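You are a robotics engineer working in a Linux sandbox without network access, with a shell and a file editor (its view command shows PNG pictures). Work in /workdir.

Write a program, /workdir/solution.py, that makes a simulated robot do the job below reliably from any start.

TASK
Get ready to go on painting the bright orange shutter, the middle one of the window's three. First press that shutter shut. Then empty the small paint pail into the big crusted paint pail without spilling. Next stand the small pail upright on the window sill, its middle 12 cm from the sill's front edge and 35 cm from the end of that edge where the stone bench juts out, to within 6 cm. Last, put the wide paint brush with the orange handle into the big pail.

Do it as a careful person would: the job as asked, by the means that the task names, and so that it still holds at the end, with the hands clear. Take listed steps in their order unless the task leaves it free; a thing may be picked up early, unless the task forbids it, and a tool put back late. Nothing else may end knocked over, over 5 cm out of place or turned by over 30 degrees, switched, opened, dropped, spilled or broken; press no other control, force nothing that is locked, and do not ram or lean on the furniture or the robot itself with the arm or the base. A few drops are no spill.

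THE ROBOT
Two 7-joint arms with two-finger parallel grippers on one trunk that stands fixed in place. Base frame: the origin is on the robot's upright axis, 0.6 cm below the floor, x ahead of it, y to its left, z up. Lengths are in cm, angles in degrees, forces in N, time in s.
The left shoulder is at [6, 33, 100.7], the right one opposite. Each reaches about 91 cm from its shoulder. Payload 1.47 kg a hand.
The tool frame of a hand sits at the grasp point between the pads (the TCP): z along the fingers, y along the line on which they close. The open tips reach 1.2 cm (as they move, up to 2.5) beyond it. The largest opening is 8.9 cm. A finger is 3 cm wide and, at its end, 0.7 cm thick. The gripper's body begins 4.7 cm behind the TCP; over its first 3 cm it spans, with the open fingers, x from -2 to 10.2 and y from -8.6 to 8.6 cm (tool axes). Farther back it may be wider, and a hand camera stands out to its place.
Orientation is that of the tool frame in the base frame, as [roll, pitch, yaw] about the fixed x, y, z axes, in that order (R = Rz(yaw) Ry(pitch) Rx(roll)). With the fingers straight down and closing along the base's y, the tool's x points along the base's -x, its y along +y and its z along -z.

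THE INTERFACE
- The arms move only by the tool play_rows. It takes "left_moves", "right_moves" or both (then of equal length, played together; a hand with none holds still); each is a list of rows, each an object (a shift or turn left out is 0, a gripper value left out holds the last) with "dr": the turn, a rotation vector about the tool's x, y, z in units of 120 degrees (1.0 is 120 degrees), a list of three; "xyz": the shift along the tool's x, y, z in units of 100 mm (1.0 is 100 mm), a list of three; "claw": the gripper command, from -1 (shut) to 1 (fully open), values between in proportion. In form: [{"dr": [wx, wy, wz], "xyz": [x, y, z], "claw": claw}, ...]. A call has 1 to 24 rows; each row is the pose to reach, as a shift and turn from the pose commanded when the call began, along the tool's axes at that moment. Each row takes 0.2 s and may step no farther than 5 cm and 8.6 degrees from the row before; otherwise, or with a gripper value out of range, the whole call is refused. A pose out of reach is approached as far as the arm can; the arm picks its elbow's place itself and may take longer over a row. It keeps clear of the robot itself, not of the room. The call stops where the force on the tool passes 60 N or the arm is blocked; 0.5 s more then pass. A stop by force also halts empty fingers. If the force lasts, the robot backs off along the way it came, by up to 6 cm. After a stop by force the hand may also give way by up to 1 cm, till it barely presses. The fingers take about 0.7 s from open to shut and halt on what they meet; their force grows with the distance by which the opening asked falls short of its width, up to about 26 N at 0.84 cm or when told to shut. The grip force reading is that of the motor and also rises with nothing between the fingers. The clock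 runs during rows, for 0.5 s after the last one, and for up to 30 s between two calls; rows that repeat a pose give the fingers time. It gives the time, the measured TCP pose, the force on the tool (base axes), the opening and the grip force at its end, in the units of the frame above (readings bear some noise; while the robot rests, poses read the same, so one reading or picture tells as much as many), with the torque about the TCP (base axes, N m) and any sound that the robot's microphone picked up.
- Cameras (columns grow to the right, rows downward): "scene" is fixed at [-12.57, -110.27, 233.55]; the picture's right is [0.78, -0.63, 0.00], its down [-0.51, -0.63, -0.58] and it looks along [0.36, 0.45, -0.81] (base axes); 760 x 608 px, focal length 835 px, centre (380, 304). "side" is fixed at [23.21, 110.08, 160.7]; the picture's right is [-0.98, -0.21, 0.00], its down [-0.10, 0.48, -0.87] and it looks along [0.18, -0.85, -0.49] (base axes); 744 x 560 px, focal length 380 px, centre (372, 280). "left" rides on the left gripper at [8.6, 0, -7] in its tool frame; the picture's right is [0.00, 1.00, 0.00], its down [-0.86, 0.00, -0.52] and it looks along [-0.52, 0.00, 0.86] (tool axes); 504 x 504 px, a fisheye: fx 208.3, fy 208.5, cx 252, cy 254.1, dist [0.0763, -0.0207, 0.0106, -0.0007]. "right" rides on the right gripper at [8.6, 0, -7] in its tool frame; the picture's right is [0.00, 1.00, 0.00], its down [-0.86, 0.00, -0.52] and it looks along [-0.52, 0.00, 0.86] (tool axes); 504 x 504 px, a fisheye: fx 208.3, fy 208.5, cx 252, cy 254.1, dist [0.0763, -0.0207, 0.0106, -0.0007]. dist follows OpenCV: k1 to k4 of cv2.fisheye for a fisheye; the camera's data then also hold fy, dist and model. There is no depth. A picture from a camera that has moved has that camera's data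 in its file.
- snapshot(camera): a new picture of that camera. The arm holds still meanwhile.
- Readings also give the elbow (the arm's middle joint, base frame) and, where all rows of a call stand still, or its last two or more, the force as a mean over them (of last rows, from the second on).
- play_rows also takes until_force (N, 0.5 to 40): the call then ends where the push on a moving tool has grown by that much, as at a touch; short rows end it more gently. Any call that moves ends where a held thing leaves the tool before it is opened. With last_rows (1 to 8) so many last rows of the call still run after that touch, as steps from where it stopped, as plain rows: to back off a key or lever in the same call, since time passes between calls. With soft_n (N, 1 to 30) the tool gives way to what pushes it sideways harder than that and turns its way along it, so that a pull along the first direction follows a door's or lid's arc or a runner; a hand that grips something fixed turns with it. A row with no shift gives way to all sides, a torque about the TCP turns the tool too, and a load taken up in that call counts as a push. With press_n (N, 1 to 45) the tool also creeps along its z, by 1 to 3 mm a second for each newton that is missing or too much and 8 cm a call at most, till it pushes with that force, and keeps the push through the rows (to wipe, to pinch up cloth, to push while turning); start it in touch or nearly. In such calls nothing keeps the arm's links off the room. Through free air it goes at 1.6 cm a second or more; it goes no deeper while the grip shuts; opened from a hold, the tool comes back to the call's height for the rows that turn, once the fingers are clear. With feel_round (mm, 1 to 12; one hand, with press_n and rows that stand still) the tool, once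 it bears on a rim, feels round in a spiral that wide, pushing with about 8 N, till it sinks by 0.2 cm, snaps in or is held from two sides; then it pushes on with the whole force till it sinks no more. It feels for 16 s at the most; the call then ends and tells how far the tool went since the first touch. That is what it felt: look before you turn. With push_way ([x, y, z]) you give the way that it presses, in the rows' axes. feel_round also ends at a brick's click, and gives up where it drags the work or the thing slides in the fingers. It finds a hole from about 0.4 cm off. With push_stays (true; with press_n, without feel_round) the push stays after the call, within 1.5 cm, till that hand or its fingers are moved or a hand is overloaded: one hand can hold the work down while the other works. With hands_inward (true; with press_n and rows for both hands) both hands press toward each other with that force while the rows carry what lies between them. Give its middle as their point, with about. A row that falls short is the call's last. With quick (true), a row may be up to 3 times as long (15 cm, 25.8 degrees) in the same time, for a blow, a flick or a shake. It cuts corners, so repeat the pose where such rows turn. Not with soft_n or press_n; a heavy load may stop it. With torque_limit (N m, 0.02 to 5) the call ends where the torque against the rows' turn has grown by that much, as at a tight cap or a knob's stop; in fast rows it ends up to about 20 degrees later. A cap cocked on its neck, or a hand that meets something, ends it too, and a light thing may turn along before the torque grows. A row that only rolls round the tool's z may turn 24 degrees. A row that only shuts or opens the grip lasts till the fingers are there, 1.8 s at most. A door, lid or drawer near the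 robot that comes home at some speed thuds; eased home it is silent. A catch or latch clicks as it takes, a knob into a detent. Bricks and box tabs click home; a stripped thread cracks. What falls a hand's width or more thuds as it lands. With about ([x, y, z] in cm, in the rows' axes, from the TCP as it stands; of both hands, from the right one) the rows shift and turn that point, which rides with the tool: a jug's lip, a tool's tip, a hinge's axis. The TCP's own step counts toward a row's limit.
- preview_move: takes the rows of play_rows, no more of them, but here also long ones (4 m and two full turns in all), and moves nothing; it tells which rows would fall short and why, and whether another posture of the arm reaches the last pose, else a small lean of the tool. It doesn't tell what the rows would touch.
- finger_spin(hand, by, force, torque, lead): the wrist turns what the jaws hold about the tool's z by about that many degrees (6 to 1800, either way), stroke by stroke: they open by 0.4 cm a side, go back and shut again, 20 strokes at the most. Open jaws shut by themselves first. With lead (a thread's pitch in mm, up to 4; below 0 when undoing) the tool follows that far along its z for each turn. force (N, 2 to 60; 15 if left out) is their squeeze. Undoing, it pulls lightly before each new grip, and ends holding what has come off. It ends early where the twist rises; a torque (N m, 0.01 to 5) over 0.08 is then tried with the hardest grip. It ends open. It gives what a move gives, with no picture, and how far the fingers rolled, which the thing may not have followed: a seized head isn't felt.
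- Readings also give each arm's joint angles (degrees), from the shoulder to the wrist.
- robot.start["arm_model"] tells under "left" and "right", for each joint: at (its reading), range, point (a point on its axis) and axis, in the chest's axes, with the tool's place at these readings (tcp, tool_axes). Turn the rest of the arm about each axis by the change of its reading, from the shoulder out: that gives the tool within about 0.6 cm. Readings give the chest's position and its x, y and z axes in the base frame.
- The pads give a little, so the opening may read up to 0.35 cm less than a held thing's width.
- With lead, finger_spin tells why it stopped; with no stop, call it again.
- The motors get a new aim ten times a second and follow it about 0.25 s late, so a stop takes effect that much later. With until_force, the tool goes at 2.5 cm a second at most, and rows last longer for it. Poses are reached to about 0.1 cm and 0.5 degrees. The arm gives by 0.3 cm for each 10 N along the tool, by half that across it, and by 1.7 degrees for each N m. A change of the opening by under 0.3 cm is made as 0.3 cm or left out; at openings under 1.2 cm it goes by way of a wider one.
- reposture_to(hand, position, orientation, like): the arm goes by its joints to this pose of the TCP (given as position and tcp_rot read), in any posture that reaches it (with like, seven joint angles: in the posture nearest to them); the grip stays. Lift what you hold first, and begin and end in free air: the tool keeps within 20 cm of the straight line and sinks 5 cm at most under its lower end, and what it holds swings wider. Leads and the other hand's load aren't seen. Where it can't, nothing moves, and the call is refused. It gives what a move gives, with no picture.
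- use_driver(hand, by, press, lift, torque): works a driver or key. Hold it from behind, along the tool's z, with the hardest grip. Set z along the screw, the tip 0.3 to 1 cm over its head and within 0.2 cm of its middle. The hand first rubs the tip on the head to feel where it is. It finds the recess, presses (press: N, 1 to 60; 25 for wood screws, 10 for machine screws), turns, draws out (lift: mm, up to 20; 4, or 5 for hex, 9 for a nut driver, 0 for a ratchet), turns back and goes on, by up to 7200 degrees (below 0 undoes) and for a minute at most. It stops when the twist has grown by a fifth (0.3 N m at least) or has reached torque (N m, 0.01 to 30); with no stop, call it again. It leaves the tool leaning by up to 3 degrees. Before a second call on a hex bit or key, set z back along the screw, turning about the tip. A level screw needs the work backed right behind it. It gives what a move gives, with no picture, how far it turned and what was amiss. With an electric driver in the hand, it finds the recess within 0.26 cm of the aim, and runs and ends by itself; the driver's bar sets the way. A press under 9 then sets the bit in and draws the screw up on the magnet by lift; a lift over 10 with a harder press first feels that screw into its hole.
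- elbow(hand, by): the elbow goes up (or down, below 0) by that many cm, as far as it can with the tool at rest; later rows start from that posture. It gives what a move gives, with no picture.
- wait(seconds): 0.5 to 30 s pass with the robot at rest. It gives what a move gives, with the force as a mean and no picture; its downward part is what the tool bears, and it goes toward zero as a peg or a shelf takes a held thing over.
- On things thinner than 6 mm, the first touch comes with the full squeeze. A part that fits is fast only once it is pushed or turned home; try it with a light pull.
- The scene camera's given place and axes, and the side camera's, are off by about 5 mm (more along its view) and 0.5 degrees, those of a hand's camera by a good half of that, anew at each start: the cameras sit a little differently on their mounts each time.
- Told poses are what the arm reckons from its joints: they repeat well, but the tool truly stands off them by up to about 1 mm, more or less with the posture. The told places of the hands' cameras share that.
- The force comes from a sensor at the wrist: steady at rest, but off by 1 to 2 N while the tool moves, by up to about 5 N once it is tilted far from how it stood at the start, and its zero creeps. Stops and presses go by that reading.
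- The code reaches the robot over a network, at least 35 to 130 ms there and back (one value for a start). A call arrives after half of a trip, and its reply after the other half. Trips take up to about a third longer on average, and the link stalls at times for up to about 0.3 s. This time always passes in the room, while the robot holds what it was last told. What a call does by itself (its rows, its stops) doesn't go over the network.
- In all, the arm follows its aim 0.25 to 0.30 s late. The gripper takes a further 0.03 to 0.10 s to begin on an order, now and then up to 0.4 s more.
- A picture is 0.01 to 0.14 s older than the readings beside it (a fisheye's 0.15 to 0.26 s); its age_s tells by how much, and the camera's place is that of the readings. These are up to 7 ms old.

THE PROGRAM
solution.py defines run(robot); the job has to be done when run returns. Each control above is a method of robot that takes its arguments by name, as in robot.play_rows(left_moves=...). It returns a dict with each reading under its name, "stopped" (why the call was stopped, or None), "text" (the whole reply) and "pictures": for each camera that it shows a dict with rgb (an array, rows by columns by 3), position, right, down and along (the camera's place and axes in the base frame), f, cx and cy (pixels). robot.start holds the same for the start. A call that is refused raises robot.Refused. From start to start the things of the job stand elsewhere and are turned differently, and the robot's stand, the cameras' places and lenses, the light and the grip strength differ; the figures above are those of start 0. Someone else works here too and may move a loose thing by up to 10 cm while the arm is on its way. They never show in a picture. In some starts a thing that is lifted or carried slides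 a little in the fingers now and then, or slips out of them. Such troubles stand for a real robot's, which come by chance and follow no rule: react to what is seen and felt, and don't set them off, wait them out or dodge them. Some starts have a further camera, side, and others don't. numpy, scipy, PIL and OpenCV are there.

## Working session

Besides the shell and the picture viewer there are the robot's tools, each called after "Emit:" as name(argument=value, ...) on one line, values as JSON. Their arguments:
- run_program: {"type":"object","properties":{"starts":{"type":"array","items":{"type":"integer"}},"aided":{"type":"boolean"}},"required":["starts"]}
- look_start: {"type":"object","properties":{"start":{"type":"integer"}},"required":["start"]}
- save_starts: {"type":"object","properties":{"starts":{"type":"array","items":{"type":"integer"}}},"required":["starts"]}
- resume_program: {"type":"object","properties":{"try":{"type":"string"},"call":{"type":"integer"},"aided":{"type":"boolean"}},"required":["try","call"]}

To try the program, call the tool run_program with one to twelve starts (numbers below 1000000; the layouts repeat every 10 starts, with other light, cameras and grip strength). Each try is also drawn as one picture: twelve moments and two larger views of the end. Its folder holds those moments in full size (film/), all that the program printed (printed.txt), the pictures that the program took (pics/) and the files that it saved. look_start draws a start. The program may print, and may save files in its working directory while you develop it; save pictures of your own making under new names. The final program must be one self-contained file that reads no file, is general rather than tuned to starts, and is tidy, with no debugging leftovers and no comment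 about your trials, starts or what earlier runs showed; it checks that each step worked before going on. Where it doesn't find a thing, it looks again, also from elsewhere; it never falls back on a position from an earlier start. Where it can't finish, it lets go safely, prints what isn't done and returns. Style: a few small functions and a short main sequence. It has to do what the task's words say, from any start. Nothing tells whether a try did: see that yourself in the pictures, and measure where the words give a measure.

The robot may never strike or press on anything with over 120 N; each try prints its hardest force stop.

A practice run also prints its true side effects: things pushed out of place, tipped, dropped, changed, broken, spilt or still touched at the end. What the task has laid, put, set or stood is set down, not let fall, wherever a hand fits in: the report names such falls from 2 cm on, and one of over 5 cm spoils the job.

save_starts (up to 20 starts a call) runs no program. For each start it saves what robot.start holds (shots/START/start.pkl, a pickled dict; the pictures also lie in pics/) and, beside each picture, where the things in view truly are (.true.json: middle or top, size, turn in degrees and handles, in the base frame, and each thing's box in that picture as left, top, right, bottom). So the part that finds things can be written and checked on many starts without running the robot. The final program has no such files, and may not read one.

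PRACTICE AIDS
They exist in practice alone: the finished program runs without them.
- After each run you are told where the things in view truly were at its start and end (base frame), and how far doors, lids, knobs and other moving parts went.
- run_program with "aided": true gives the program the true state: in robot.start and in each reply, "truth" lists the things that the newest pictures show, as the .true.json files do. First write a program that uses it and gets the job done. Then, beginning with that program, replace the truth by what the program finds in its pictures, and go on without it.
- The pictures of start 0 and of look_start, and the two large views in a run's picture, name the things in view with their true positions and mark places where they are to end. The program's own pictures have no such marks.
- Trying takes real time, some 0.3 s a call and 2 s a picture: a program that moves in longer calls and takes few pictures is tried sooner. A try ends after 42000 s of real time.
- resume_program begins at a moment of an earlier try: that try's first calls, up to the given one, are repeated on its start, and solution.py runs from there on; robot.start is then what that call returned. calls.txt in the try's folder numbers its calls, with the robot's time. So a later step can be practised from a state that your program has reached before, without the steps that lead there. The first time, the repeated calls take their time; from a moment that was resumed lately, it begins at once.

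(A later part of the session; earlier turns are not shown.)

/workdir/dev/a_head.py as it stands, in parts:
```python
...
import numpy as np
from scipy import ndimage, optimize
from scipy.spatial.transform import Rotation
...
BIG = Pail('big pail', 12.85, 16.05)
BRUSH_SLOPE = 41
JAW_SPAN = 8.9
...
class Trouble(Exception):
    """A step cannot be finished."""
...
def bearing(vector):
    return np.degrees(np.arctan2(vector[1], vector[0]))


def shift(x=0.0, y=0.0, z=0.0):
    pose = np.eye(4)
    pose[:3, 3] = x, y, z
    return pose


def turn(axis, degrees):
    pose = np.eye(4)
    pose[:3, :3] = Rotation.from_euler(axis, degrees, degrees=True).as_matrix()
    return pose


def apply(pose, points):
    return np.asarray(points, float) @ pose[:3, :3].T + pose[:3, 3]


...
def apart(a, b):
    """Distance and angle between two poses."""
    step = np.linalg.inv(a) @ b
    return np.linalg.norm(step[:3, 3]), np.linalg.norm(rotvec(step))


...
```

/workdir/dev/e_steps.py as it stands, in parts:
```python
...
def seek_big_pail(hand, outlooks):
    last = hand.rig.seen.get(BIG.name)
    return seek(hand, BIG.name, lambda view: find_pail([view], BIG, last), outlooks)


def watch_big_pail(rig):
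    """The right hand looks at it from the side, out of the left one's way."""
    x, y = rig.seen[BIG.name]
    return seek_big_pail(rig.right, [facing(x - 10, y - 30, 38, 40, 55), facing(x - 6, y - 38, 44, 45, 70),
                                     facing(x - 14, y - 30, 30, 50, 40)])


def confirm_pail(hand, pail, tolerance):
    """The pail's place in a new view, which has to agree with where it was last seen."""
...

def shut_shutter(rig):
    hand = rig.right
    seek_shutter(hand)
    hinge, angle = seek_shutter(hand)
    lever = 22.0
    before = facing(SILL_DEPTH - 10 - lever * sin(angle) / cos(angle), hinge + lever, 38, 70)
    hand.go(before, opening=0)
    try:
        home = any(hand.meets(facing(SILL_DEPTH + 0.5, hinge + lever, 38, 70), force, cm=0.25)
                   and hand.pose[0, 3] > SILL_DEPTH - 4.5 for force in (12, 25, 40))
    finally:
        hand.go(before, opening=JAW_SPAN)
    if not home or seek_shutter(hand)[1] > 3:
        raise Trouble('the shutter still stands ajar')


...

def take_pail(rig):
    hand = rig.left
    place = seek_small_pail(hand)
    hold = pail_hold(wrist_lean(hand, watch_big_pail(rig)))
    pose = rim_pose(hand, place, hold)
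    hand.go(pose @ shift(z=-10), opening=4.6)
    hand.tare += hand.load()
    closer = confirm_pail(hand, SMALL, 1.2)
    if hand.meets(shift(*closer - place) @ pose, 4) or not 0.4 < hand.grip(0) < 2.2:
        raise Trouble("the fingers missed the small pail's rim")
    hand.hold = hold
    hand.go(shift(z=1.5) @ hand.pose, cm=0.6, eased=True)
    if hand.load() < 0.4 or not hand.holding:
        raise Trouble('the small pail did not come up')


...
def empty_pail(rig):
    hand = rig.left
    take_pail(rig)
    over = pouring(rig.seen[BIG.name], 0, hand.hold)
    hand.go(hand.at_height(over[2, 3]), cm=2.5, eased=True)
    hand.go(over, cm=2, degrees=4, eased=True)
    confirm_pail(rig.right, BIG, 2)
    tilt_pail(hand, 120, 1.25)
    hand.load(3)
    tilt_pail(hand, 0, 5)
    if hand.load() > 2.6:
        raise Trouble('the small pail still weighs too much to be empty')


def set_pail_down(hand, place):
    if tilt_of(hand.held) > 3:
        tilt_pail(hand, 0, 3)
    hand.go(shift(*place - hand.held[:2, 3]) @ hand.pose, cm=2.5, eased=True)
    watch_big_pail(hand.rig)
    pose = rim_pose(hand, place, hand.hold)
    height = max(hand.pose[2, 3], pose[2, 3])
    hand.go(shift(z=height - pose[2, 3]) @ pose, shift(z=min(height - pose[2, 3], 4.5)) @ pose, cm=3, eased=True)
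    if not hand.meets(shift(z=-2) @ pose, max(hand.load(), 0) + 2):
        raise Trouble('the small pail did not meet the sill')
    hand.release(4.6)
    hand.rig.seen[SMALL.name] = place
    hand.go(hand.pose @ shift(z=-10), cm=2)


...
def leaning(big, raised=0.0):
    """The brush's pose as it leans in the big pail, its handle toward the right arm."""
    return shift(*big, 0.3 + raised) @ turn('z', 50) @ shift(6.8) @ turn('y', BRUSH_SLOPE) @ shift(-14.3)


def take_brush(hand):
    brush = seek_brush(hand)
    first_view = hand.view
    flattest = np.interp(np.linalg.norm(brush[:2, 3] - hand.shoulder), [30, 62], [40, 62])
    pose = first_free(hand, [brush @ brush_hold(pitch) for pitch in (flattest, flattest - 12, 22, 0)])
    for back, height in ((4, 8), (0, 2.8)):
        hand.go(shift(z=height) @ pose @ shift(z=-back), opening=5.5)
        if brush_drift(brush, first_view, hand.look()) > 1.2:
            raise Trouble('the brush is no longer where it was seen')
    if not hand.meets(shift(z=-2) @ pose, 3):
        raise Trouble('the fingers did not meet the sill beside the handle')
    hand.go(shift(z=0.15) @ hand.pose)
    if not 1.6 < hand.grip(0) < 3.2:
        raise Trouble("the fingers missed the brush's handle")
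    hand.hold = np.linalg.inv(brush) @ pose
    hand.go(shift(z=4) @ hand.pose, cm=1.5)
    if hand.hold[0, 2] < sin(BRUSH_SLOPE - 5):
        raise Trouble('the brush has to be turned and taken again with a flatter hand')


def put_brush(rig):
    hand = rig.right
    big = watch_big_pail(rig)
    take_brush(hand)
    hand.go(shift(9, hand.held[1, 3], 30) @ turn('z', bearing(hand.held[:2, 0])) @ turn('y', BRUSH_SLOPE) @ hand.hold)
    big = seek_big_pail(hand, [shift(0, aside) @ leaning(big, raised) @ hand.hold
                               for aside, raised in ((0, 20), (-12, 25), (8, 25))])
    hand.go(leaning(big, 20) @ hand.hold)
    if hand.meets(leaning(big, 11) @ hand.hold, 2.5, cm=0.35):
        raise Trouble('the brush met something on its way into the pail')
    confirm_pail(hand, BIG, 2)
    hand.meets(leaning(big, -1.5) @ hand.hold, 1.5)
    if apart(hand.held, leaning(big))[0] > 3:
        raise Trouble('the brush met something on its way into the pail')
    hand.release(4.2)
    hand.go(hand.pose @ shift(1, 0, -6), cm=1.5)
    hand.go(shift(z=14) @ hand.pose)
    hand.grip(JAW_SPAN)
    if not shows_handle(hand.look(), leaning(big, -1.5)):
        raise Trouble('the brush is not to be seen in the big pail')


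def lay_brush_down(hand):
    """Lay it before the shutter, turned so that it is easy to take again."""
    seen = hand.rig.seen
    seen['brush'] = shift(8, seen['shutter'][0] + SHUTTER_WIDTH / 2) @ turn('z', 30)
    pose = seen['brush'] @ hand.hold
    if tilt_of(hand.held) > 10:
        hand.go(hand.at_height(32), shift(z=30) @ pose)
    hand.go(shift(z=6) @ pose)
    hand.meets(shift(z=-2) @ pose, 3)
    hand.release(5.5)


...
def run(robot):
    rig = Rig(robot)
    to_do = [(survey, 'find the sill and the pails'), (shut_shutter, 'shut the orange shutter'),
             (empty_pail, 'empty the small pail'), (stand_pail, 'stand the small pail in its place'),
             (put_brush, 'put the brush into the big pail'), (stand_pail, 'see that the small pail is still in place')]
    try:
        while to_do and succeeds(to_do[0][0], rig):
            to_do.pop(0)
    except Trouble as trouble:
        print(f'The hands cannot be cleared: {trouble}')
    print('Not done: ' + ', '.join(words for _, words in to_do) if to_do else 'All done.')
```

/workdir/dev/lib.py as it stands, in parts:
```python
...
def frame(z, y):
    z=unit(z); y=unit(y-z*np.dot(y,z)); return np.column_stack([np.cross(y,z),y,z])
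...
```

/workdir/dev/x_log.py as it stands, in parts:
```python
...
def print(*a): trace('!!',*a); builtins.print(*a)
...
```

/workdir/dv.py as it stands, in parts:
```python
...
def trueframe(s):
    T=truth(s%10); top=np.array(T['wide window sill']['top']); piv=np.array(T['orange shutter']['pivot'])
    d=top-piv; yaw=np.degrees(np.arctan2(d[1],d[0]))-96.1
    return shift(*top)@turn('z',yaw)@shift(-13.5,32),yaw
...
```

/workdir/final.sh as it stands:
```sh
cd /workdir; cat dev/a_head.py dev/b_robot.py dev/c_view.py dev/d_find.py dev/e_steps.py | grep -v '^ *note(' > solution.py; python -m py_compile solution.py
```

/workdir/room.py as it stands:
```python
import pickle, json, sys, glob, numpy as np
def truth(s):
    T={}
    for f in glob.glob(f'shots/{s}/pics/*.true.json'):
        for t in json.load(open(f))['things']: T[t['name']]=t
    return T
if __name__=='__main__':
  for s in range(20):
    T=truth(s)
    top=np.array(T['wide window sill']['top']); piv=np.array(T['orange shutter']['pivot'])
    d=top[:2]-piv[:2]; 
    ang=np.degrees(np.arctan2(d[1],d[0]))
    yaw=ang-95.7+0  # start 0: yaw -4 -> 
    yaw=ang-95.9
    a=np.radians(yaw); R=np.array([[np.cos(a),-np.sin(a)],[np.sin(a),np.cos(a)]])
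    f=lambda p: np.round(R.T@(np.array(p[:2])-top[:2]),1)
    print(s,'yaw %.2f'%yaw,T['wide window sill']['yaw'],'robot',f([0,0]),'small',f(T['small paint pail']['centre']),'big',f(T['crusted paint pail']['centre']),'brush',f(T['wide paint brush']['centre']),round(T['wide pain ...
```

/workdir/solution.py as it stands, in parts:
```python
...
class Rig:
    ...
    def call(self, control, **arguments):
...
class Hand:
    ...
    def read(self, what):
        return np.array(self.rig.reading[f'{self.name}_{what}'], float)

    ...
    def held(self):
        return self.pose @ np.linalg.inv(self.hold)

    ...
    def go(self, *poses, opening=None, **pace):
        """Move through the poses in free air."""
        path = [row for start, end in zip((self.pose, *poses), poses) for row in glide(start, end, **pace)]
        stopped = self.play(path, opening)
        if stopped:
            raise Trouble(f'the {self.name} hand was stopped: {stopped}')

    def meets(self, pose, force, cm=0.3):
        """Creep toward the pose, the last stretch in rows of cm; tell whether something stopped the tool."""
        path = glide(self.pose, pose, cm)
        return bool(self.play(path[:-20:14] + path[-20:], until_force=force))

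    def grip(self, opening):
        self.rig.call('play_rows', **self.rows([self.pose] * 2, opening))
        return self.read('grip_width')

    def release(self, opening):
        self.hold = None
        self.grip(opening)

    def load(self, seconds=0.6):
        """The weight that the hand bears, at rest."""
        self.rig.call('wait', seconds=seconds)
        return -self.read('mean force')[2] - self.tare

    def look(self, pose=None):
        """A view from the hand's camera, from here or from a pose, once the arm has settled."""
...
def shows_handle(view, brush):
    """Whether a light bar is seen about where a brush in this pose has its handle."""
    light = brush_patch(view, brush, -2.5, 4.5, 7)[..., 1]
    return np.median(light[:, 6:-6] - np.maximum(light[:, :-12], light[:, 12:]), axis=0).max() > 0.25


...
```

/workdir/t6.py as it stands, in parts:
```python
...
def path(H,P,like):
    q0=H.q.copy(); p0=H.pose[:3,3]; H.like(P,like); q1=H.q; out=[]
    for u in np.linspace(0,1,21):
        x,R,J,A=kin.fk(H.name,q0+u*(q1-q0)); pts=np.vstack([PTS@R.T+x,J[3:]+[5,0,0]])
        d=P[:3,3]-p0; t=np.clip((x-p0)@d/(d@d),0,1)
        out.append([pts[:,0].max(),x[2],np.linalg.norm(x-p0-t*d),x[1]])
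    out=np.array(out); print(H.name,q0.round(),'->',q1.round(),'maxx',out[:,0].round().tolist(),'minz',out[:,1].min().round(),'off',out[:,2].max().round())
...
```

```bash
cd /workdir && python - <<'EOF'
def sub(path, old, new):
    s=open(path).read(); assert s.count(old)==1,(path,old,s.count(old)); open(path,'w').write(s.replace(old,new))
E='dev/e_steps.py'; A='dev/a_head.py'
sub(A,"from scipy import ndimage, optimize","from scipy import ndimage")
sub(E,"    hand.load(3)\n","    rig.call('wait', seconds=3)\n")
sub(E,'''def shut_shutter(rig):
''','''def shut_shutter(rig):
    """Find it, measure it from right in front, and press it with shut fingers till it bears on its frame."""
''')
sub(E,'''def take_pail(rig):
''','''def take_pail(rig):
    """Pinch the small pail's rim and lift it just enough to feel its weight."""
''')
sub(E,'''def set_pail_down(hand, place):
''','''def set_pail_down(hand, place):
    """Carry the small pail upright to a place and lower it till the sill bears it."""
''')
sub(E,'''def take_brush(hand):
''','''def take_brush(hand):
    """Come down over the handle with an eye on the brush, feel for the sill, grip and lift."""
''')
s=open(E).read()
a=s.index("def put_brush(rig):"); b=s.index("def lay_brush_down")
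s=s[:a]+'''def lower_brush(hand, big):
    """Lower the brush into the big pail till it rests there."""
    hand.go(leaning(big, 20) @ hand.hold)
    if not hand.meets(leaning(big, 11) @ hand.hold, 2.5, cm=0.35):
        confirm_pail(hand, BIG, 2)
        hand.meets(leaning(big, -1.5) @ hand.hold, 1.5)
    if apart(hand.held, leaning(big))[0] > 3:
        raise Trouble('the brush met something on its way into the pail')


def put_brush(rig):
    hand = rig.right
    big = watch_big_pail(rig)
    take_brush(hand)
    aloft = shift(9, hand.held[1, 3], 30) @ turn('z', bearing(hand.held[:2, 0])) @ turn('y', BRUSH_SLOPE)
    hand.go(aloft @ hand.hold)
    big = seek_big_pail(hand, [shift(0, aside) @ leaning(big, raised) @ hand.hold
                               for aside, raised in ((0, 20), (-12, 25), (8, 25))])
    lower_brush(hand, big)
    hand.release(4.2)
    hand.go(hand.pose @ shift(1, 0, -6), cm=1.5)
    hand.go(shift(z=14) @ hand.pose)
    hand.grip(JAW_SPAN)
    if not shows_handle(hand.look(), leaning(big, -1.5)):
        raise Trouble('the brush is not to be seen in the big pail')


'''+s[b:]
a=s.index("    to_do = ["); b=s.index("    try:\n        while to_do")
s=s[:a]+'''    to_do = [(survey, 'find the sill and the pails'),
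             (shut_shutter, 'shut the orange shutter'),
             (empty_pail, 'empty the small pail'),
             (stand_pail, 'stand the small pail in its place'),
             (put_brush, 'put the brush into the big pail'),
             (stand_pail, 'see that the small pail is still in its place')]
'''+s[b:]
open(E,'w').write(s)
EOF
sh final.sh; awk 'length>118{print FILENAME": "FNR": "length}' solution.py; grep -n "note(\|truth\|open(" solution.py; md5sum solution.py
```

```text
f09113479d2b709daf72293a7a1ec043  solution.py
```

Emit:
run_program(starts=[101])

```text
start 101: the program ran to its end; ended at 193 s after 130 calls; force stops 0; side effects: none; picture: runs/017_start101/film.png
truly, at the start (base frame, cm): orange shutter middle [82.2, -65.8, 130.2], turned to 13.0 degrees (shut 0.0, open 100.0); small paint pail middle [66.7, 41.8, 79.3], turned 65.0 degrees; crusted paint pail middle [68.9, 6.2, 81.0], turned -79.0 degrees; wide window sill top [65.8, 46.8, 73.0], turned -88.0 degrees; wide paint brush middle [63.6, -61.3, 73.8], turned 30.0 degrees
truly, at the end (base frame, cm): orange shutter middle [86.4, -65.5, 130.2], turned to -0.0 degrees (shut 0.0, open 100.0); small paint pail middle [65.3, 43.9, 79.3], turned 60.0 degrees; crusted paint pail middle [68.9, 6.2, 81.0], turned -79.0 degrees; wide window sill top [65.8, 46.8, 73.0], turned -88.0 degrees; wide paint brush middle [66.9, 3.9, 82.5], turned 52.0 degrees; bristles middle [73.0, 11.5, 75.3], turned to -0.8 degrees (shut 0.0, open 28.0); dull red shutter foot bolt middle [81.2, -7.9, 78.8], slid to 2.5 (shut 2.5, open 0.0); water spray bottle trigger middle [73.2, 70.1, 91.0], turned to -0.0 degrees (shut 0.0, open 20.0); water spray bottle middle [70.4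, 69.0, 84.2], turned -158.0 degrees; dull red shutter middle [84.6, -23.3, 130.1], turned to 0.0 degrees (shut 0.0, open 100.0)
truly, parts that move: orange shutter turns from 0 (shut) to 100 (open) degrees: 13 at the start, -0 to 13 on the way, -0 at the end; water spray bottle trigger turns from 0 (shut) to 20 (open) degrees: -0 at the start, -0 to -0 on the way, -0 at the end; dull red shutter foot bolt slides from 25 (shut) to 0 (open) mm: 25 at the start, 25 to 25 on the way, 25 at the end; orange shutter foot bolt slides from 25 (shut) to 0 (open) mm: 0 at the start, 0 to 0 on the way, 0 at the end; bristles turns from 0 (shut) to 28 (open) degrees: 0.2 at the start, -1 to 0.3 on the way, -0.8 at the end; brown shutter foot bolt slides from 25 (shut) to 0 (open) mm: 0 at the start, 0 to 0 on the way, 0 at the end; dull red shutter turns from 0 (shut) to 100 (open) degrees: 0 at the start, 0 to 0 on the way, 0 at the end
All done.
```

View /workdir/runs/017_start101/film.png

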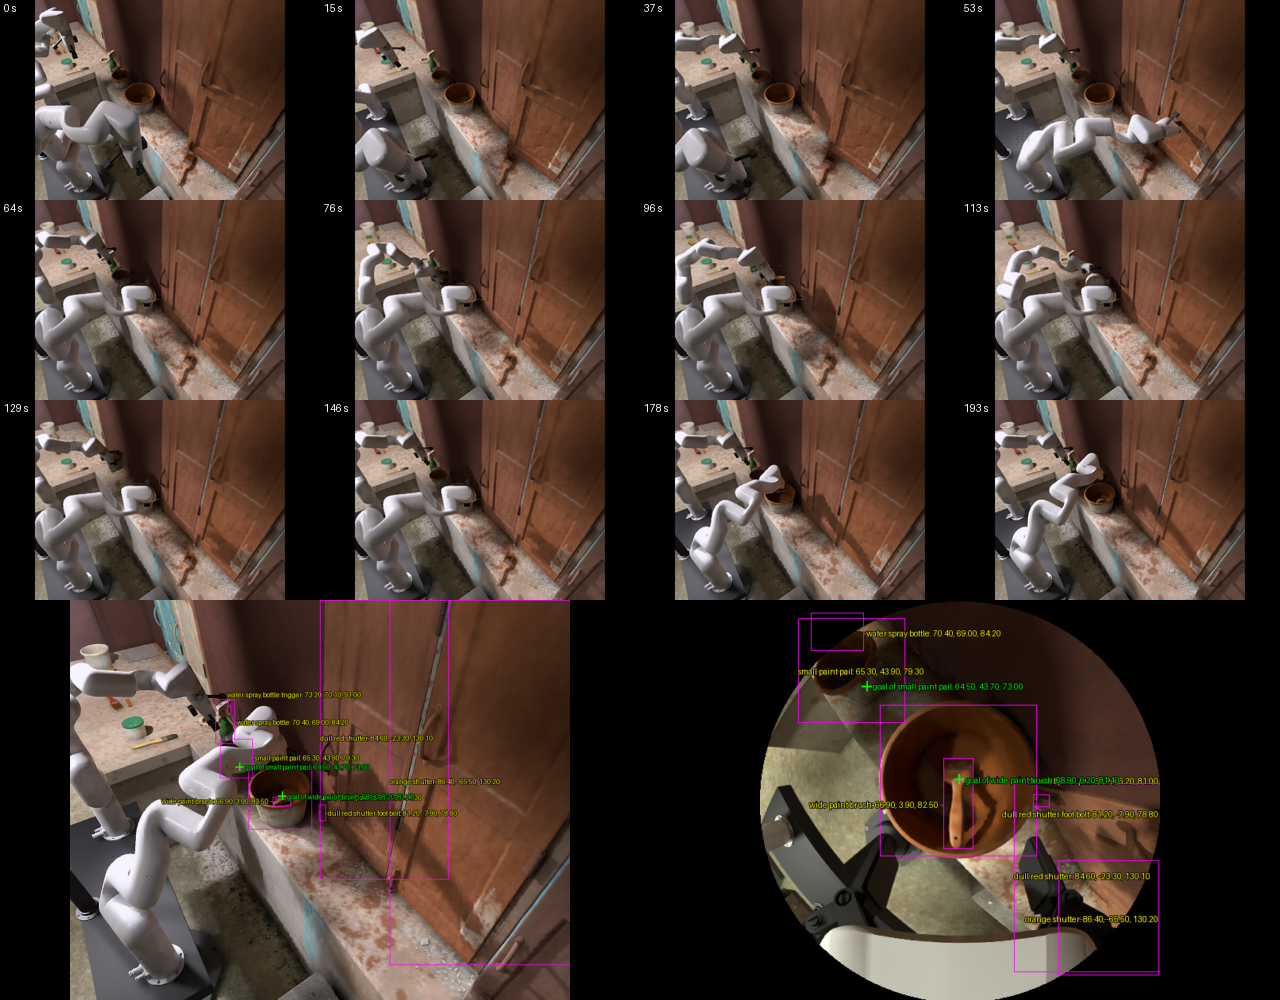

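```bash
cd /workdir && ls runs/017_start101/pics | tail -12; ls runs/017_start101/film; tail -5 runs/017_start101/calls.txt | cut -c1-200
```

```text
125_right.json
125_right.png
128_right.json
128_right.png
138_right.json
138_right.png
143_right.json
143_right.png
151_right.json
151_right.png
154_left.json
154_left.png
00_0s.png
01_15s.png
02_37s.png
03_53s.png
04_64s.png
05_76s.png
06_96s.png
07_113s.png
08_129s.png
09_146s.png
10_178s.png
11_193s.png
126 192.1 s wait
127 192.2 s snapshot
128 192.2 s preview_move
129 193.3 s wait
130 193.4 s snapshot
```

Emit:
run_program(starts=[200,311,422,533,644,755,866,977,1088,1199])

```text
start 200: the program ran to its end; ended at 245 s after 177 calls; force stops 0; side effects: none; picture: runs/018_start200/film.png
truly, at the start (base frame, cm): orange shutter middle [60.7, -79.3, 129.8], turned to 13.0 degrees (shut 0.0, open 100.0); small paint pail middle [57.2, 27.8, 78.9], turned 40.0 degrees; crusted paint pail middle [55.2, -4.1, 80.7], turned 85.0 degrees; wide window sill top [58.0, 34.4, 72.6], turned -94.0 degrees; wide paint brush middle [42.9, -72.6, 73.5], turned 24.0 degrees
truly, at the end (base frame, cm): orange shutter middle [64.9, -79.5, 129.8], turned to -0.0 degrees (shut 0.0, open 100.0); small paint pail middle [57.0, 30.8, 78.9], turned 31.0 degrees; crusted paint pail middle [55.2, -4.1, 80.7], turned 85.0 degrees; wide window sill top [58.0, 34.4, 72.6], turned -94.0 degrees; wide paint brush middle [53.2, -6.3, 82.2], turned 47.0 degrees; bristles middle [59.8, 0.8, 75.1], turned to -0.8 degrees (shut 0.0, open 28.0); water spray bottle trigger middle [68.2, 56.7, 90.7], turned to -0.0 degrees (shut 0.0, open 20.0); dull red shutter foot bolt middle [66.7, -21.8, 78.4], slid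 to 2.5 (shut 2.5, open 0.0); water spray bottle middle [65.2, 55.9, 83.9], turned -164.0 degrees; dull red shutter middle [68.2, -37.5, 129.7], turned to 0.0 degrees (shut 0.0, open 100.0)
truly, parts that move: orange shutter turns from 0 (shut) to 100 (open) degrees: 13 at the start, -0 to 13 on the way, -0 at the end; water spray bottle trigger turns from 0 (shut) to 20 (open) degrees: -0 at the start, -0 to -0 on the way, -0 at the end; orange shutter foot bolt slides from 25 (shut) to 0 (open) mm: 0 at the start, 0 to 0 on the way, 0 at the end; bristles turns from 0 (shut) to 28 (open) degrees: 0.2 at the start, -4 to 0.8 on the way, -0.8 at the end; brown shutter foot bolt slides from 25 (shut) to 0 (open) mm: 0 at the start, 0 to 0 on the way, 0 at the end; dull red shutter turns from 0 (shut) to 100 (open) degrees: 0 at the start, 0 to 0 on the way, 0 at the end; dull red shutter foot bolt slides from 25 (shut) to 0 (open) mm: 25 at the start, 25 to 25 on the way, 25 at the end
put_brush: the right hand was stopped: stopped in row 3 (right hand): the held thing left the tool; the commanded pose is now the measured one
put_brush: the right hand was stopped: stopped in row 3 (right hand): the held thing left the tool; the commanded pose is now the measured one
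All done.

start 311: the program ran to its end; ended at 203 s after 132 calls; force stops 0; side effects: none; picture: runs/018_start311/film.png
truly, at the start (base frame, cm): orange shutter middle [82.2, -65.8, 130.2], turned to 13.0 degrees (shut 0.0, open 100.0); small paint pail middle [66.7, 41.8, 79.3], turned 65.0 degrees; crusted paint pail middle [68.9, 6.2, 81.0], turned -79.0 degrees; wide window sill top [65.8, 46.8, 73.0], turned -88.0 degrees; wide paint brush middle [63.6, -61.3, 73.8], turned 30.0 degrees
truly, at the end (base frame, cm): orange shutter middle [86.4, -65.5, 130.2], turned to -0.0 degrees (shut 0.0, open 100.0); small paint pail middle [65.8, 44.4, 79.3], turned 59.0 degrees; crusted paint pail middle [68.9, 6.2, 81.0], turned -79.0 degrees; wide window sill top [65.8, 46.8, 73.0], turned -88.0 degrees; wide paint brush middle [66.9, 3.9, 82.5], turned 53.0 degrees; bristles middle [72.7, 11.6, 75.3], turned to -1.3 degrees (shut 0.0, open 28.0); dull red shutter foot bolt middle [81.2, -7.9, 78.8], slid to 2.5 (shut 2.5, open 0.0); water spray bottle trigger middle [73.2, 70.1, 91.0], turned to -0.0 degrees (shut 0.0, open 20.0); water spray bottle middle [70.4, 69.0, 84.2], turned -158.0 degrees; dull red shutter middle [84.6, -23.3, 130.1], turned to 0.0 degrees (shut 0.0, open 100.0)
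truly, parts that move: orange shutter turns from 0 (shut) to 100 (open) degrees: 13 at the start, -0 to 13 on the way, -0 at the end; water spray bottle trigger turns from 0 (shut) to 20 (open) degrees: -0 at the start, -0 to -0 on the way, -0 at the end; orange shutter foot bolt slides from 25 (shut) to 0 (open) mm: 0 at the start, 0 to 0 on the way, 0 at the end; bristles turns from 0 (shut) to 28 (open) degrees: 0.2 at the start, -1.4 to 0.3 on the way, -1.3 at the end; brown shutter foot bolt slides from 25 (shut) to 0 (open) mm: 0 at the start, 0 to 0 on the way, 0 at the end; dull red shutter turns from 0 (shut) to 100 (open) degrees: 0 at the start, 0 to 0 on the way, 0 at the end; dull red shutter foot bolt slides from 25 (shut) to 0 (open) mm: 25 at the start, 25 to 25 on the way, 25 at the end
All done.

start 422: the program ran to its end; ended at 204 s after 131 calls; force stops 0; side effects: none; picture: runs/018_start422/film.png
truly, at the start (base frame, cm): orange shutter middle [67.3, -74.2, 128.9], turned to 13.0 degrees (shut 0.0, open 100.0); small paint pail middle [57.0, 25.0, 77.9], turned 81.0 degrees; crusted paint pail middle [51.5, -4.6, 79.7], turned -87.0 degrees; wide window sill top [50.7, 38.3, 71.6], turned -87.0 degrees; wide paint brush middle [48.7, -69.8, 72.5], turned 31.0 degrees
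truly, at the end (base frame, cm): orange shutter middle [71.4, -73.9, 128.9], turned to -0.0 degrees (shut 0.0, open 100.0); small paint pail middle [49.9, 34.9, 77.9], turned 112.0 degrees; crusted paint pail middle [51.5, -4.5, 79.7], turned -87.0 degrees; wide window sill top [50.7, 38.3, 71.6], turned -87.0 degrees; wide paint brush middle [49.7, -7.0, 81.4], turned 51.0 degrees; bristles middle [55.9, 0.5, 74.3], turned to -1.3 degrees (shut 0.0, open 28.0); dull red shutter foot bolt middle [66.2, -16.4, 77.4], slid to 2.5 (shut 2.5, open 0.0); water spray bottle trigger middle [58.1, 61.7, 89.7], turned to -0.0 degrees (shut 0.0, open 20.0); water spray bottle middle [55.3, 60.5, 82.9], turned -157.0 degrees; dull red shutter middle [69.6, -31.8, 128.7], turned to 0.0 degrees (shut 0.0, open 100.0)
truly, parts that move: orange shutter turns from 0 (shut) to 100 (open) degrees: 13 at the start, -0 to 13 on the way, -0 at the end; water spray bottle trigger turns from 0 (shut) to 20 (open) degrees: -0 at the start, -0 to -0 on the way, -0 at the end; orange shutter foot bolt slides from 25 (shut) to 0 (open) mm: 0 at the start, 0 to 0 on the way, 0 at the end; bristles turns from 0 (shut) to 28 (open) degrees: 0.2 at the start, -5.8 to 0.3 on the way, -1.3 at the end; brown shutter foot bolt slides from 25 (shut) to 0 (open) mm: 0 at the start, 0 to 0 on the way, 0 at the end; dull red shutter turns from 0 (shut) to 100 (open) degrees: 0 at the start, 0 to 0 on the way, 0 at the end; dull red shutter foot bolt slides from 25 (shut) to 0 (open) mm: 25 at the start, 25 to 25 on the way, 25 at the end
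All done.

start 533: the program ran to its end; ended at 198 s after 132 calls; force stops 0; side effects: none; picture: runs/018_start533/film.png
truly, at the start (base frame, cm): orange shutter middle [59.4, -81.9, 128.5], turned to 13.0 degrees (shut 0.0, open 100.0); small paint pail middle [58.7, 20.3, 77.6], turned 155.0 degrees; crusted paint pail middle [50.7, -15.4, 79.3], turned -12.0 degrees; wide window sill top [55.3, 31.8, 71.3], turned -94.0 degrees; wide paint brush middle [41.5, -75.4, 72.1], turned 24.0 degrees; dull red shutter middle [66.3, -39.9, 128.4], turned to 0.0 degrees (shut 0.0, open 100.0)
truly, at the end (base frame, cm): orange shutter middle [63.6, -82.0, 128.5], turned to -0.0 degrees (shut 0.0, open 100.0); small paint pail middle [53.9, 27.9, 77.6], turned 155.0 degrees; crusted paint pail middle [50.7, -15.4, 79.3], turned -12.0 degrees; wide window sill top [55.3, 31.8, 71.3], turned -94.0 degrees; wide paint brush middle [48.6, -17.6, 80.9], turned 46.0 degrees; bristles middle [55.3, -10.6, 73.8], turned to -1.4 degrees (shut 0.0, open 28.0); dull red shutter foot bolt middle [64.6, -24.3, 77.1], slid to 2.5 (shut 2.5, open 0.0); water spray bottle trigger middle [65.1, 54.2, 89.3], turned to -0.0 degrees (shut 0.0, open 20.0); water spray bottle middle [62.2, 53.4, 82.5], turned -164.0 degrees; dull red shutter middle [66.3, -39.9, 128.4], turned to 0.0 degrees (shut 0.0, open 100.0)
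truly, parts that move: orange shutter turns from 0 (shut) to 100 (open) degrees: 13 at the start, -0 to 13 on the way, -0 at the end; dull red shutter turns from 0 (shut) to 100 (open) degrees: 0 at the start, 0 to 0 on the way, 0 at the end; water spray bottle trigger turns from 0 (shut) to 20 (open) degrees: -0 at the start, -0 to -0 on the way, -0 at the end; orange shutter foot bolt slides from 25 (shut) to 0 (open) mm: 0 at the start, 0 to 0 on the way, 0 at the end; bristles turns from 0 (shut) to 28 (open) degrees: 0.2 at the start, -2.9 to 0.3 on the way, -1.4 at the end; brown shutter foot bolt slides from 25 (shut) to 0 (open) mm: 0 at the start, 0 to 0 on the way, 0 at the end; dull red shutter foot bolt slides from 25 (shut) to 0 (open) mm: 25 at the start, 25 to 25 on the way, 25 at the end
All done.

start 644: the program ran to its end; ended at 196 s after 134 calls; force stops 0; side effects: none; picture: runs/018_start644/film.png
truly, at the start (base frame, cm): orange shutter middle [46.6, -55.3, 128.3], turned to 13.0 degrees (shut 0.0, open 100.0); small paint pail middle [45.3, 45.1, 77.3], turned 93.0 degrees; crusted paint pail middle [41.4, 9.2, 79.1], turned 30.0 degrees; wide window sill top [47.4, 58.4, 71.0], turned -96.0 degrees; wide paint brush middle [28.9, -48.0, 71.9], turned 22.0 degrees; dull red shutter middle [55.3, -13.7, 128.1], turned to 0.0 degrees (shut 0.0, open 100.0)
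truly, at the end (base frame, cm): orange shutter middle [50.7, -55.6, 128.3], turned to -0.0 degrees (shut 0.0, open 100.0); small paint pail middle [45.8, 55.7, 77.3], turned 95.0 degrees; crusted paint pail middle [41.4, 9.2, 79.1], turned 30.0 degrees; wide window sill top [47.4, 58.4, 71.0], turned -96.0 degrees; wide paint brush middle [39.2, 7.0, 80.6], turned 43.0 degrees; dull red shutter foot bolt middle [54.3, 2.0, 76.8], slid to 2.5 (shut 2.5, open 0.0); bristles middle [46.3, 13.6, 73.5], turned to -1.6 degrees (shut 0.0, open 28.0); water spray bottle trigger middle [58.2, 80.4, 89.1], turned to -0.0 degrees (shut 0.0, open 20.0); water spray bottle middle [55.2, 79.7, 82.3], turned -166.0 degrees; dull red shutter middle [55.3, -13.7, 128.1], turned to 0.0 degrees (shut 0.0, open 100.0)
truly, parts that move: orange shutter turns from 0 (shut) to 100 (open) degrees: 13 at the start, -0 to 13 on the way, -0 at the end; dull red shutter turns from 0 (shut) to 100 (open) degrees: 0 at the start, 0 to 0 on the way, 0 at the end; water spray bottle trigger turns from 0 (shut) to 20 (open) degrees: -0 at the start, -0 to -0 on the way, -0 at the end; dull red shutter foot bolt slides from 25 (shut) to 0 (open) mm: 25 at the start, 25 to 25 on the way, 25 at the end; brown shutter foot bolt slides from 25 (shut) to 0 (open) mm: 0 at the start, 0 to 0 on the way, 0 at the end; orange shutter foot bolt slides from 25 (shut) to 0 (open) mm: 0 at the start, 0 to 0 on the way, 0 at the end; bristles turns from 0 (shut) to 28 (open) degrees: 0.2 at the start, -6.7 to 0.3 on the way, -1.6 at the end
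All done.

start 755: the program ran to its end; ended at 204 s after 133 calls; force stops 0; side effects: none; picture: runs/018_start755/film.png
truly, at the start (base frame, cm): orange shutter middle [71.9, -69.6, 128.2], turned to 13.0 degrees (shut 0.0, open 100.0); small paint pail middle [56.0, 30.2, 77.3], turned 142.0 degrees; crusted paint pail middle [55.3, -5.0, 79.0], turned -175.0 degrees; wide window sill top [50.3, 42.0, 71.0], turned -85.0 degrees; wide paint brush middle [53.2, -66.0, 71.8], turned 33.0 degrees
truly, at the end (base frame, cm): orange shutter middle [76.1, -69.1, 128.2], turned to -0.0 degrees (shut 0.0, open 100.0); small paint pail middle [49.3, 39.1, 77.3], turned 143.0 degrees; crusted paint pail middle [55.3, -5.0, 79.0], turned -175.0 degrees; wide window sill top [50.3, 42.0, 71.0], turned -85.0 degrees; wide paint brush middle [53.6, -7.5, 80.4], turned 55.0 degrees; dull red shutter foot bolt middle [68.2, -11.9, 76.8], slid to 2.5 (shut 2.5, open 0.0); bristles middle [59.2, 0.4, 73.3], turned to -1.4 degrees (shut 0.0, open 28.0); water spray bottle trigger middle [56.6, 65.7, 89.0], turned to -0.0 degrees (shut 0.0, open 20.0); water spray bottle middle [53.8, 64.4, 82.2], turned -155.0 degrees; dull red shutter middle [72.3, -27.1, 128.1], turned to 0.0 degrees (shut 0.0, open 100.0)
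truly, parts that move: orange shutter turns from 0 (shut) to 100 (open) degrees: 13 at the start, -0 to 13 on the way, -0 at the end; water spray bottle trigger turns from 0 (shut) to 20 (open) degrees: -0 at the start, -0 to -0 on the way, -0 at the end; dull red shutter foot bolt slides from 25 (shut) to 0 (open) mm: 25 at the start, 25 to 25 on the way, 25 at the end; orange shutter foot bolt slides from 25 (shut) to 0 (open) mm: 0 at the start, 0 to 0 on the way, 0 at the end; bristles turns from 0 (shut) to 28 (open) degrees: 0.2 at the start, -5.4 to 0.3 on the way, -1.4 at the end; brown shutter foot bolt slides from 25 (shut) to 0 (open) mm: 0 at the start, 0 to 0 on the way, 0 at the end; dull red shutter turns from 0 (shut) to 100 (open) degrees: 0 at the start, 0 to 0 on the way, 0 at the end
All done.

start 866: the program ran to its end; ended at 193 s after 132 calls; force stops 0; side effects: none; picture: runs/018_start866/film.png
truly, at the start (base frame, cm): orange shutter middle [60.7, -59.6, 128.5], turned to 13.0 degrees (shut 0.0, open 100.0); small paint pail middle [38.7, 39.6, 77.5], turned 52.0 degrees; crusted paint pail middle [46.1, 12.0, 79.3], turned -178.0 degrees; wide window sill top [42.4, 52.7, 71.3], turned -87.0 degrees; wide paint brush middle [42.1, -55.4, 72.1], turned 31.0 degrees
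truly, at the end (base frame, cm): orange shutter middle [64.9, -59.2, 128.5], turned to -0.0 degrees (shut 0.0, open 100.0); small paint pail middle [41.3, 49.8, 77.5], turned 95.0 degrees; crusted paint pail middle [46.1, 12.0, 79.3], turned -178.0 degrees; wide window sill top [42.4, 52.7, 71.3], turned -87.0 degrees; wide paint brush middle [44.3, 9.6, 80.7], turned 55.0 degrees; dull red shutter foot bolt middle [58.7, -1.8, 77.1], slid to 2.5 (shut 2.5, open 0.0); water spray bottle trigger middle [49.4, 76.2, 89.3], turned to -0.0 degrees (shut 0.0, open 20.0); water spray bottle middle [46.6, 74.9, 82.5], turned -157.0 degrees; dull red shutter middle [62.3, -17.1, 128.3], turned to 0.0 degrees (shut 0.0, open 100.0)
truly, parts that move: orange shutter turns from 0 (shut) to 100 (open) degrees: 13 at the start, -0 to 13 on the way, -0 at the end; water spray bottle trigger turns from 0 (shut) to 20 (open) degrees: -0 at the start, -0 to -0 on the way, -0 at the end; dull red shutter turns from 0 (shut) to 100 (open) degrees: 0 at the start, 0 to 0 on the way, 0 at the end; orange shutter foot bolt slides from 25 (shut) to 0 (open) mm: 0 at the start, 0 to 0 on the way, 0 at the end; bristles turns from 0 (shut) to 28 (open) degrees: 0.2 at the start, -4.4 to 0.3 on the way, -1.4 at the end; brown shutter foot bolt slides from 25 (shut) to 0 (open) mm: 0 at the start, 0 to 0 on the way, 0 at the end; dull red shutter foot bolt slides from 25 (shut) to 0 (open) mm: 25 at the start, 25 to 25 on the way, 25 at the end
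All done.

start 977: the program ran to its end; ended at 195 s after 134 calls; force stops 0; side effects: none; picture: runs/018_start977/film.png
truly, at the start (base frame, cm): orange shutter middle [74.8, -67.3, 130.0], turned to 13.0 degrees (shut 0.0, open 100.0); small paint pail middle [59.5, 32.8, 79.1], turned 127.0 degrees; crusted paint pail middle [53.6, -4.5, 80.9], turned 1.0 degrees; wide window sill top [53.1, 44.3, 72.8], turned -85.0 degrees; wide paint brush middle [56.0, -63.7, 73.7], turned 33.0 degrees
truly, at the end (base frame, cm): orange shutter middle [78.9, -66.8, 130.0], turned to -0.0 degrees (shut 0.0, open 100.0); small paint pail middle [53.5, 41.1, 79.1], turned 120.0 degrees; crusted paint pail middle [53.6, -4.5, 80.9], turned 1.0 degrees; wide window sill top [53.1, 44.3, 72.8], turned -85.0 degrees; wide paint brush middle [52.0, -7.1, 82.7], turned 57.0 degrees; bristles middle [57.3, 1.1, 75.7], turned to -1.6 degrees (shut 0.0, open 28.0); dull red shutter foot bolt middle [71.0, -9.6, 78.6], slid to 2.5 (shut 2.5, open 0.0); water spray bottle trigger middle [59.3, 68.0, 90.9], turned to -0.0 degrees (shut 0.0, open 20.0); water spray bottle middle [56.5, 66.7, 84.1], turned -155.0 degrees; dull red shutter middle [75.1, -24.8, 129.9], turned to 0.0 degrees (shut 0.0, open 100.0)
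truly, parts that move: orange shutter turns from 0 (shut) to 100 (open) degrees: 13 at the start, -0 to 13 on the way, -0 at the end; water spray bottle trigger turns from 0 (shut) to 20 (open) degrees: -0 at the start, -0 to -0 on the way, -0 at the end; dull red shutter foot bolt slides from 25 (shut) to 0 (open) mm: 25 at the start, 25 to 25 on the way, 25 at the end; orange shutter foot bolt slides from 25 (shut) to 0 (open) mm: 0 at the start, 0 to 0 on the way, 0 at the end; bristles turns from 0 (shut) to 28 (open) degrees: 0.2 at the start, -5 to 0.3 on the way, -1.6 at the end; brown shutter foot bolt slides from 25 (shut) to 0 (open) mm: 0 at the start, 0 to 0 on the way, 0 at the end; dull red shutter turns from 0 (shut) to 100 (open) degrees: 0 at the start, 0 to 0 on the way, 0 at the end
All done.

start 1088: the program ran to its end; ended at 212 s after 149 calls; force stops 0; side effects: none; picture: runs/018_start1088/film.png
truly, at the start (base frame, cm): orange shutter middle [46.8, -62.3, 128.8], turned to 13.0 degrees (shut 0.0, open 100.0); small paint pail middle [45.2, 44.2, 77.9], turned -6.0 degrees; crusted paint pail middle [39.9, 12.5, 79.6], turned -101.0 degrees; wide window sill top [46.5, 51.4, 71.6], turned -96.0 degrees; wide paint brush middle [29.0, -55.3, 72.4], turned 22.0 degrees; dull red shutter middle [55.1, -20.6, 128.7], turned to 0.0 degrees (shut 0.0, open 100.0)
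truly, at the end (base frame, cm): orange shutter middle [50.9, -62.6, 128.8], turned to -0.0 degrees (shut 0.0, open 100.0); small paint pail middle [45.4, 48.3, 77.9], turned -10.0 degrees; crusted paint pail middle [39.9, 12.6, 79.6], turned -101.0 degrees; wide window sill top [46.5, 51.4, 71.6], turned -96.0 degrees; wide paint brush middle [37.8, 10.5, 81.3], turned 44.0 degrees; bristles middle [44.8, 17.2, 74.3], turned to -1.4 degrees (shut 0.0, open 28.0); water spray bottle trigger middle [57.1, 73.5, 89.6], turned to -0.0 degrees (shut 0.0, open 20.0); dull red shutter foot bolt middle [53.9, -4.9, 77.4], slid to 2.5 (shut 2.5, open 0.0); water spray bottle middle [54.1, 72.7, 82.8], turned -166.0 degrees; dull red shutter middle [55.1, -20.6, 128.7], turned to 0.0 degrees (shut 0.0, open 100.0)
truly, parts that move: orange shutter turns from 0 (shut) to 100 (open) degrees: 13 at the start, -0 to 13 on the way, -0 at the end; dull red shutter turns from 0 (shut) to 100 (open) degrees: 0 at the start, 0 to 0 on the way, 0 at the end; orange shutter foot bolt slides from 25 (shut) to 0 (open) mm: 0 at the start, 0 to 0 on the way, 0 at the end; water spray bottle trigger turns from 0 (shut) to 20 (open) degrees: -0 at the start, -0 to -0 on the way, -0 at the end; dull red shutter foot bolt slides from 25 (shut) to 0 (open) mm: 25 at the start, 25 to 25 on the way, 25 at the end; brown shutter foot bolt slides from 25 (shut) to 0 (open) mm: 0 at the start, 0 to 0 on the way, 0 at the end; bristles turns from 0 (shut) to 28 (open) degrees: 0.2 at the start, -2.6 to 0.3 on the way, -1.4 at the end
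put_brush: the brush is no longer where it was seen
All done.

start 1199: the program ran to its end; ended at 198 s after 133 calls; force stops 0; side effects: none; picture: runs/018_start1199/film.png
truly, at the start (base frame, cm): orange shutter middle [60.6, -81.1, 129.5], turned to 13.0 degrees (shut 0.0, open 100.0); small paint pail middle [54.8, 22.1, 78.5], turned 85.0 degrees; crusted paint pail middle [51.1, -7.1, 80.3], turned -143.0 degrees; wide window sill top [49.4, 32.0, 72.3], turned -90.0 degrees; wide paint brush middle [42.3, -75.8, 73.1], turned 28.0 degrees; dull red shutter middle [64.9, -38.8, 129.3], turned to 0.0 degrees (shut 0.0, open 100.0)
truly, at the end (base frame, cm): orange shutter middle [64.8, -81.0, 129.5], turned to -0.0 degrees (shut 0.0, open 100.0); small paint pail middle [49.0, 29.1, 78.5], turned 98.0 degrees; crusted paint pail middle [51.1, -7.1, 80.3], turned -143.0 degrees; wide window sill top [49.4, 32.0, 72.3], turned -90.0 degrees; wide paint brush middle [49.2, -9.5, 81.7], turned 52.0 degrees; bristles middle [55.2, -1.9, 74.6], turned to -0.3 degrees (shut 0.0, open 28.0); water spray bottle trigger middle [57.8, 55.0, 90.3], turned to -0.0 degrees (shut 0.0, open 20.0); dull red shutter foot bolt middle [62.2, -23.3, 78.1], slid to 2.5 (shut 2.5, open 0.0); water spray bottle middle [54.9, 54.0, 83.5], turned -160.0 degrees; dull red shutter middle [64.9, -38.8, 129.3], turned to 0.0 degrees (shut 0.0, open 100.0)
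truly, parts that move: orange shutter turns from 0 (shut) to 100 (open) degrees: 13 at the start, -0 to 13 on the way, -0 at the end; dull red shutter turns from 0 (shut) to 100 (open) degrees: 0 at the start, 0 to 0 on the way, 0 at the end; water spray bottle trigger turns from 0 (shut) to 20 (open) degrees: -0 at the start, -0 to -0 on the way, -0 at the end; orange shutter foot bolt slides from 25 (shut) to 0 (open) mm: 0 at the start, 0 to 0 on the way, 0 at the end; bristles turns from 0 (shut) to 28 (open) degrees: 0.2 at the start, -0.3 to 0.3 on the way, -0.3 at the end; brown shutter foot bolt slides from 25 (shut) to 0 (open) mm: 0 at the start, 0 to 0 on the way, 0 at the end; dull red shutter foot bolt slides from 25 (shut) to 0 (open) mm: 25 at the start, 25 to 25 on the way, 25 at the end
All done.
```

```bash
cd /workdir && cat > endv.py <<'EOF'
import sys,glob,numpy as np
from PIL import Image, ImageDraw
ims=[]
for d in sorted(sum([glob.glob(f'runs/{p}*') for p in sys.argv[1:]],[])):
    l=sorted(glob.glob(d+'/pics/*_left.png'))[-1]; r=sorted(glob.glob(d+'/pics/*_right.png'))[-1]
    W=Image.new('RGB',(440,220))
    for k,f in enumerate((l,r)):
        a=np.array(Image.open(f).convert('RGB').crop((122,100,382,360)).resize((220,220)))/255
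        W.paste(Image.fromarray(np.uint8(a**0.65*255)),(220*k,0))
    ImageDraw.Draw(W).text((3,3),d.split('start')[1],fill=(255,255,0)); ims.append(W)
M=Image.new('RGB',(444*3,224*-(-len(ims)//3)))
for k,i in enumerate(ims): M.paste(i,(k%3*444,k//3*224))
M.save('v/m.png')
EOF
python endv.py 017 018; python - <<'EOF'
import sys; sys.path.insert(0,'/workdir')
from dv import *
E={101:(65.3,43.9),200:(57.0,30.8),311:(65.8,44.4),422:(49.9,34.9),533:(53.9,27.9),644:(45.8,55.7),755:(49.3,39.1),866:(41.3,49.8),977:(53.5,41.1),1088:(45.4,48.3),1199:(49.0,29.1)}
for s,p in E.items():
    F,_=trueframe(s); print(s,np.linalg.norm(apply(F,[12,-35,0])[:2]-p).round(1),end='; ')
EOF
echo; sed -n '104,122p' runs/018_start200/calls.txt | cut -c1-120 | tr '\n' '|'
```

```text
101 0.9; 200 1.0; 311 1.5; 422 0.7; 533 1.0; 644 0.2; 755 0.3; 866 0.3; 977 1.6; 1088 0.7; 1199 1.1; 
104 151.3 s snapshot|105 152.6 s play_rows|106 153.6 s wait|107 153.7 s snapshot|108 156.5 s play_rows|109 157.3 s play_rows|110 158.8 s play_rows|111 160.0 s play_rows|112 161.0 s play_rows|113 162.4 s play_rows|114 163.6 s play_rows|115 165.4 s play_rows|116 165.5 s preview_move|117 168.3 s play_rows|118 169.3 s wait|119 169.4 s snapshot|120 169.5 s preview_move|121 172.9 s play_rows|122 174.0 s wait|
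```

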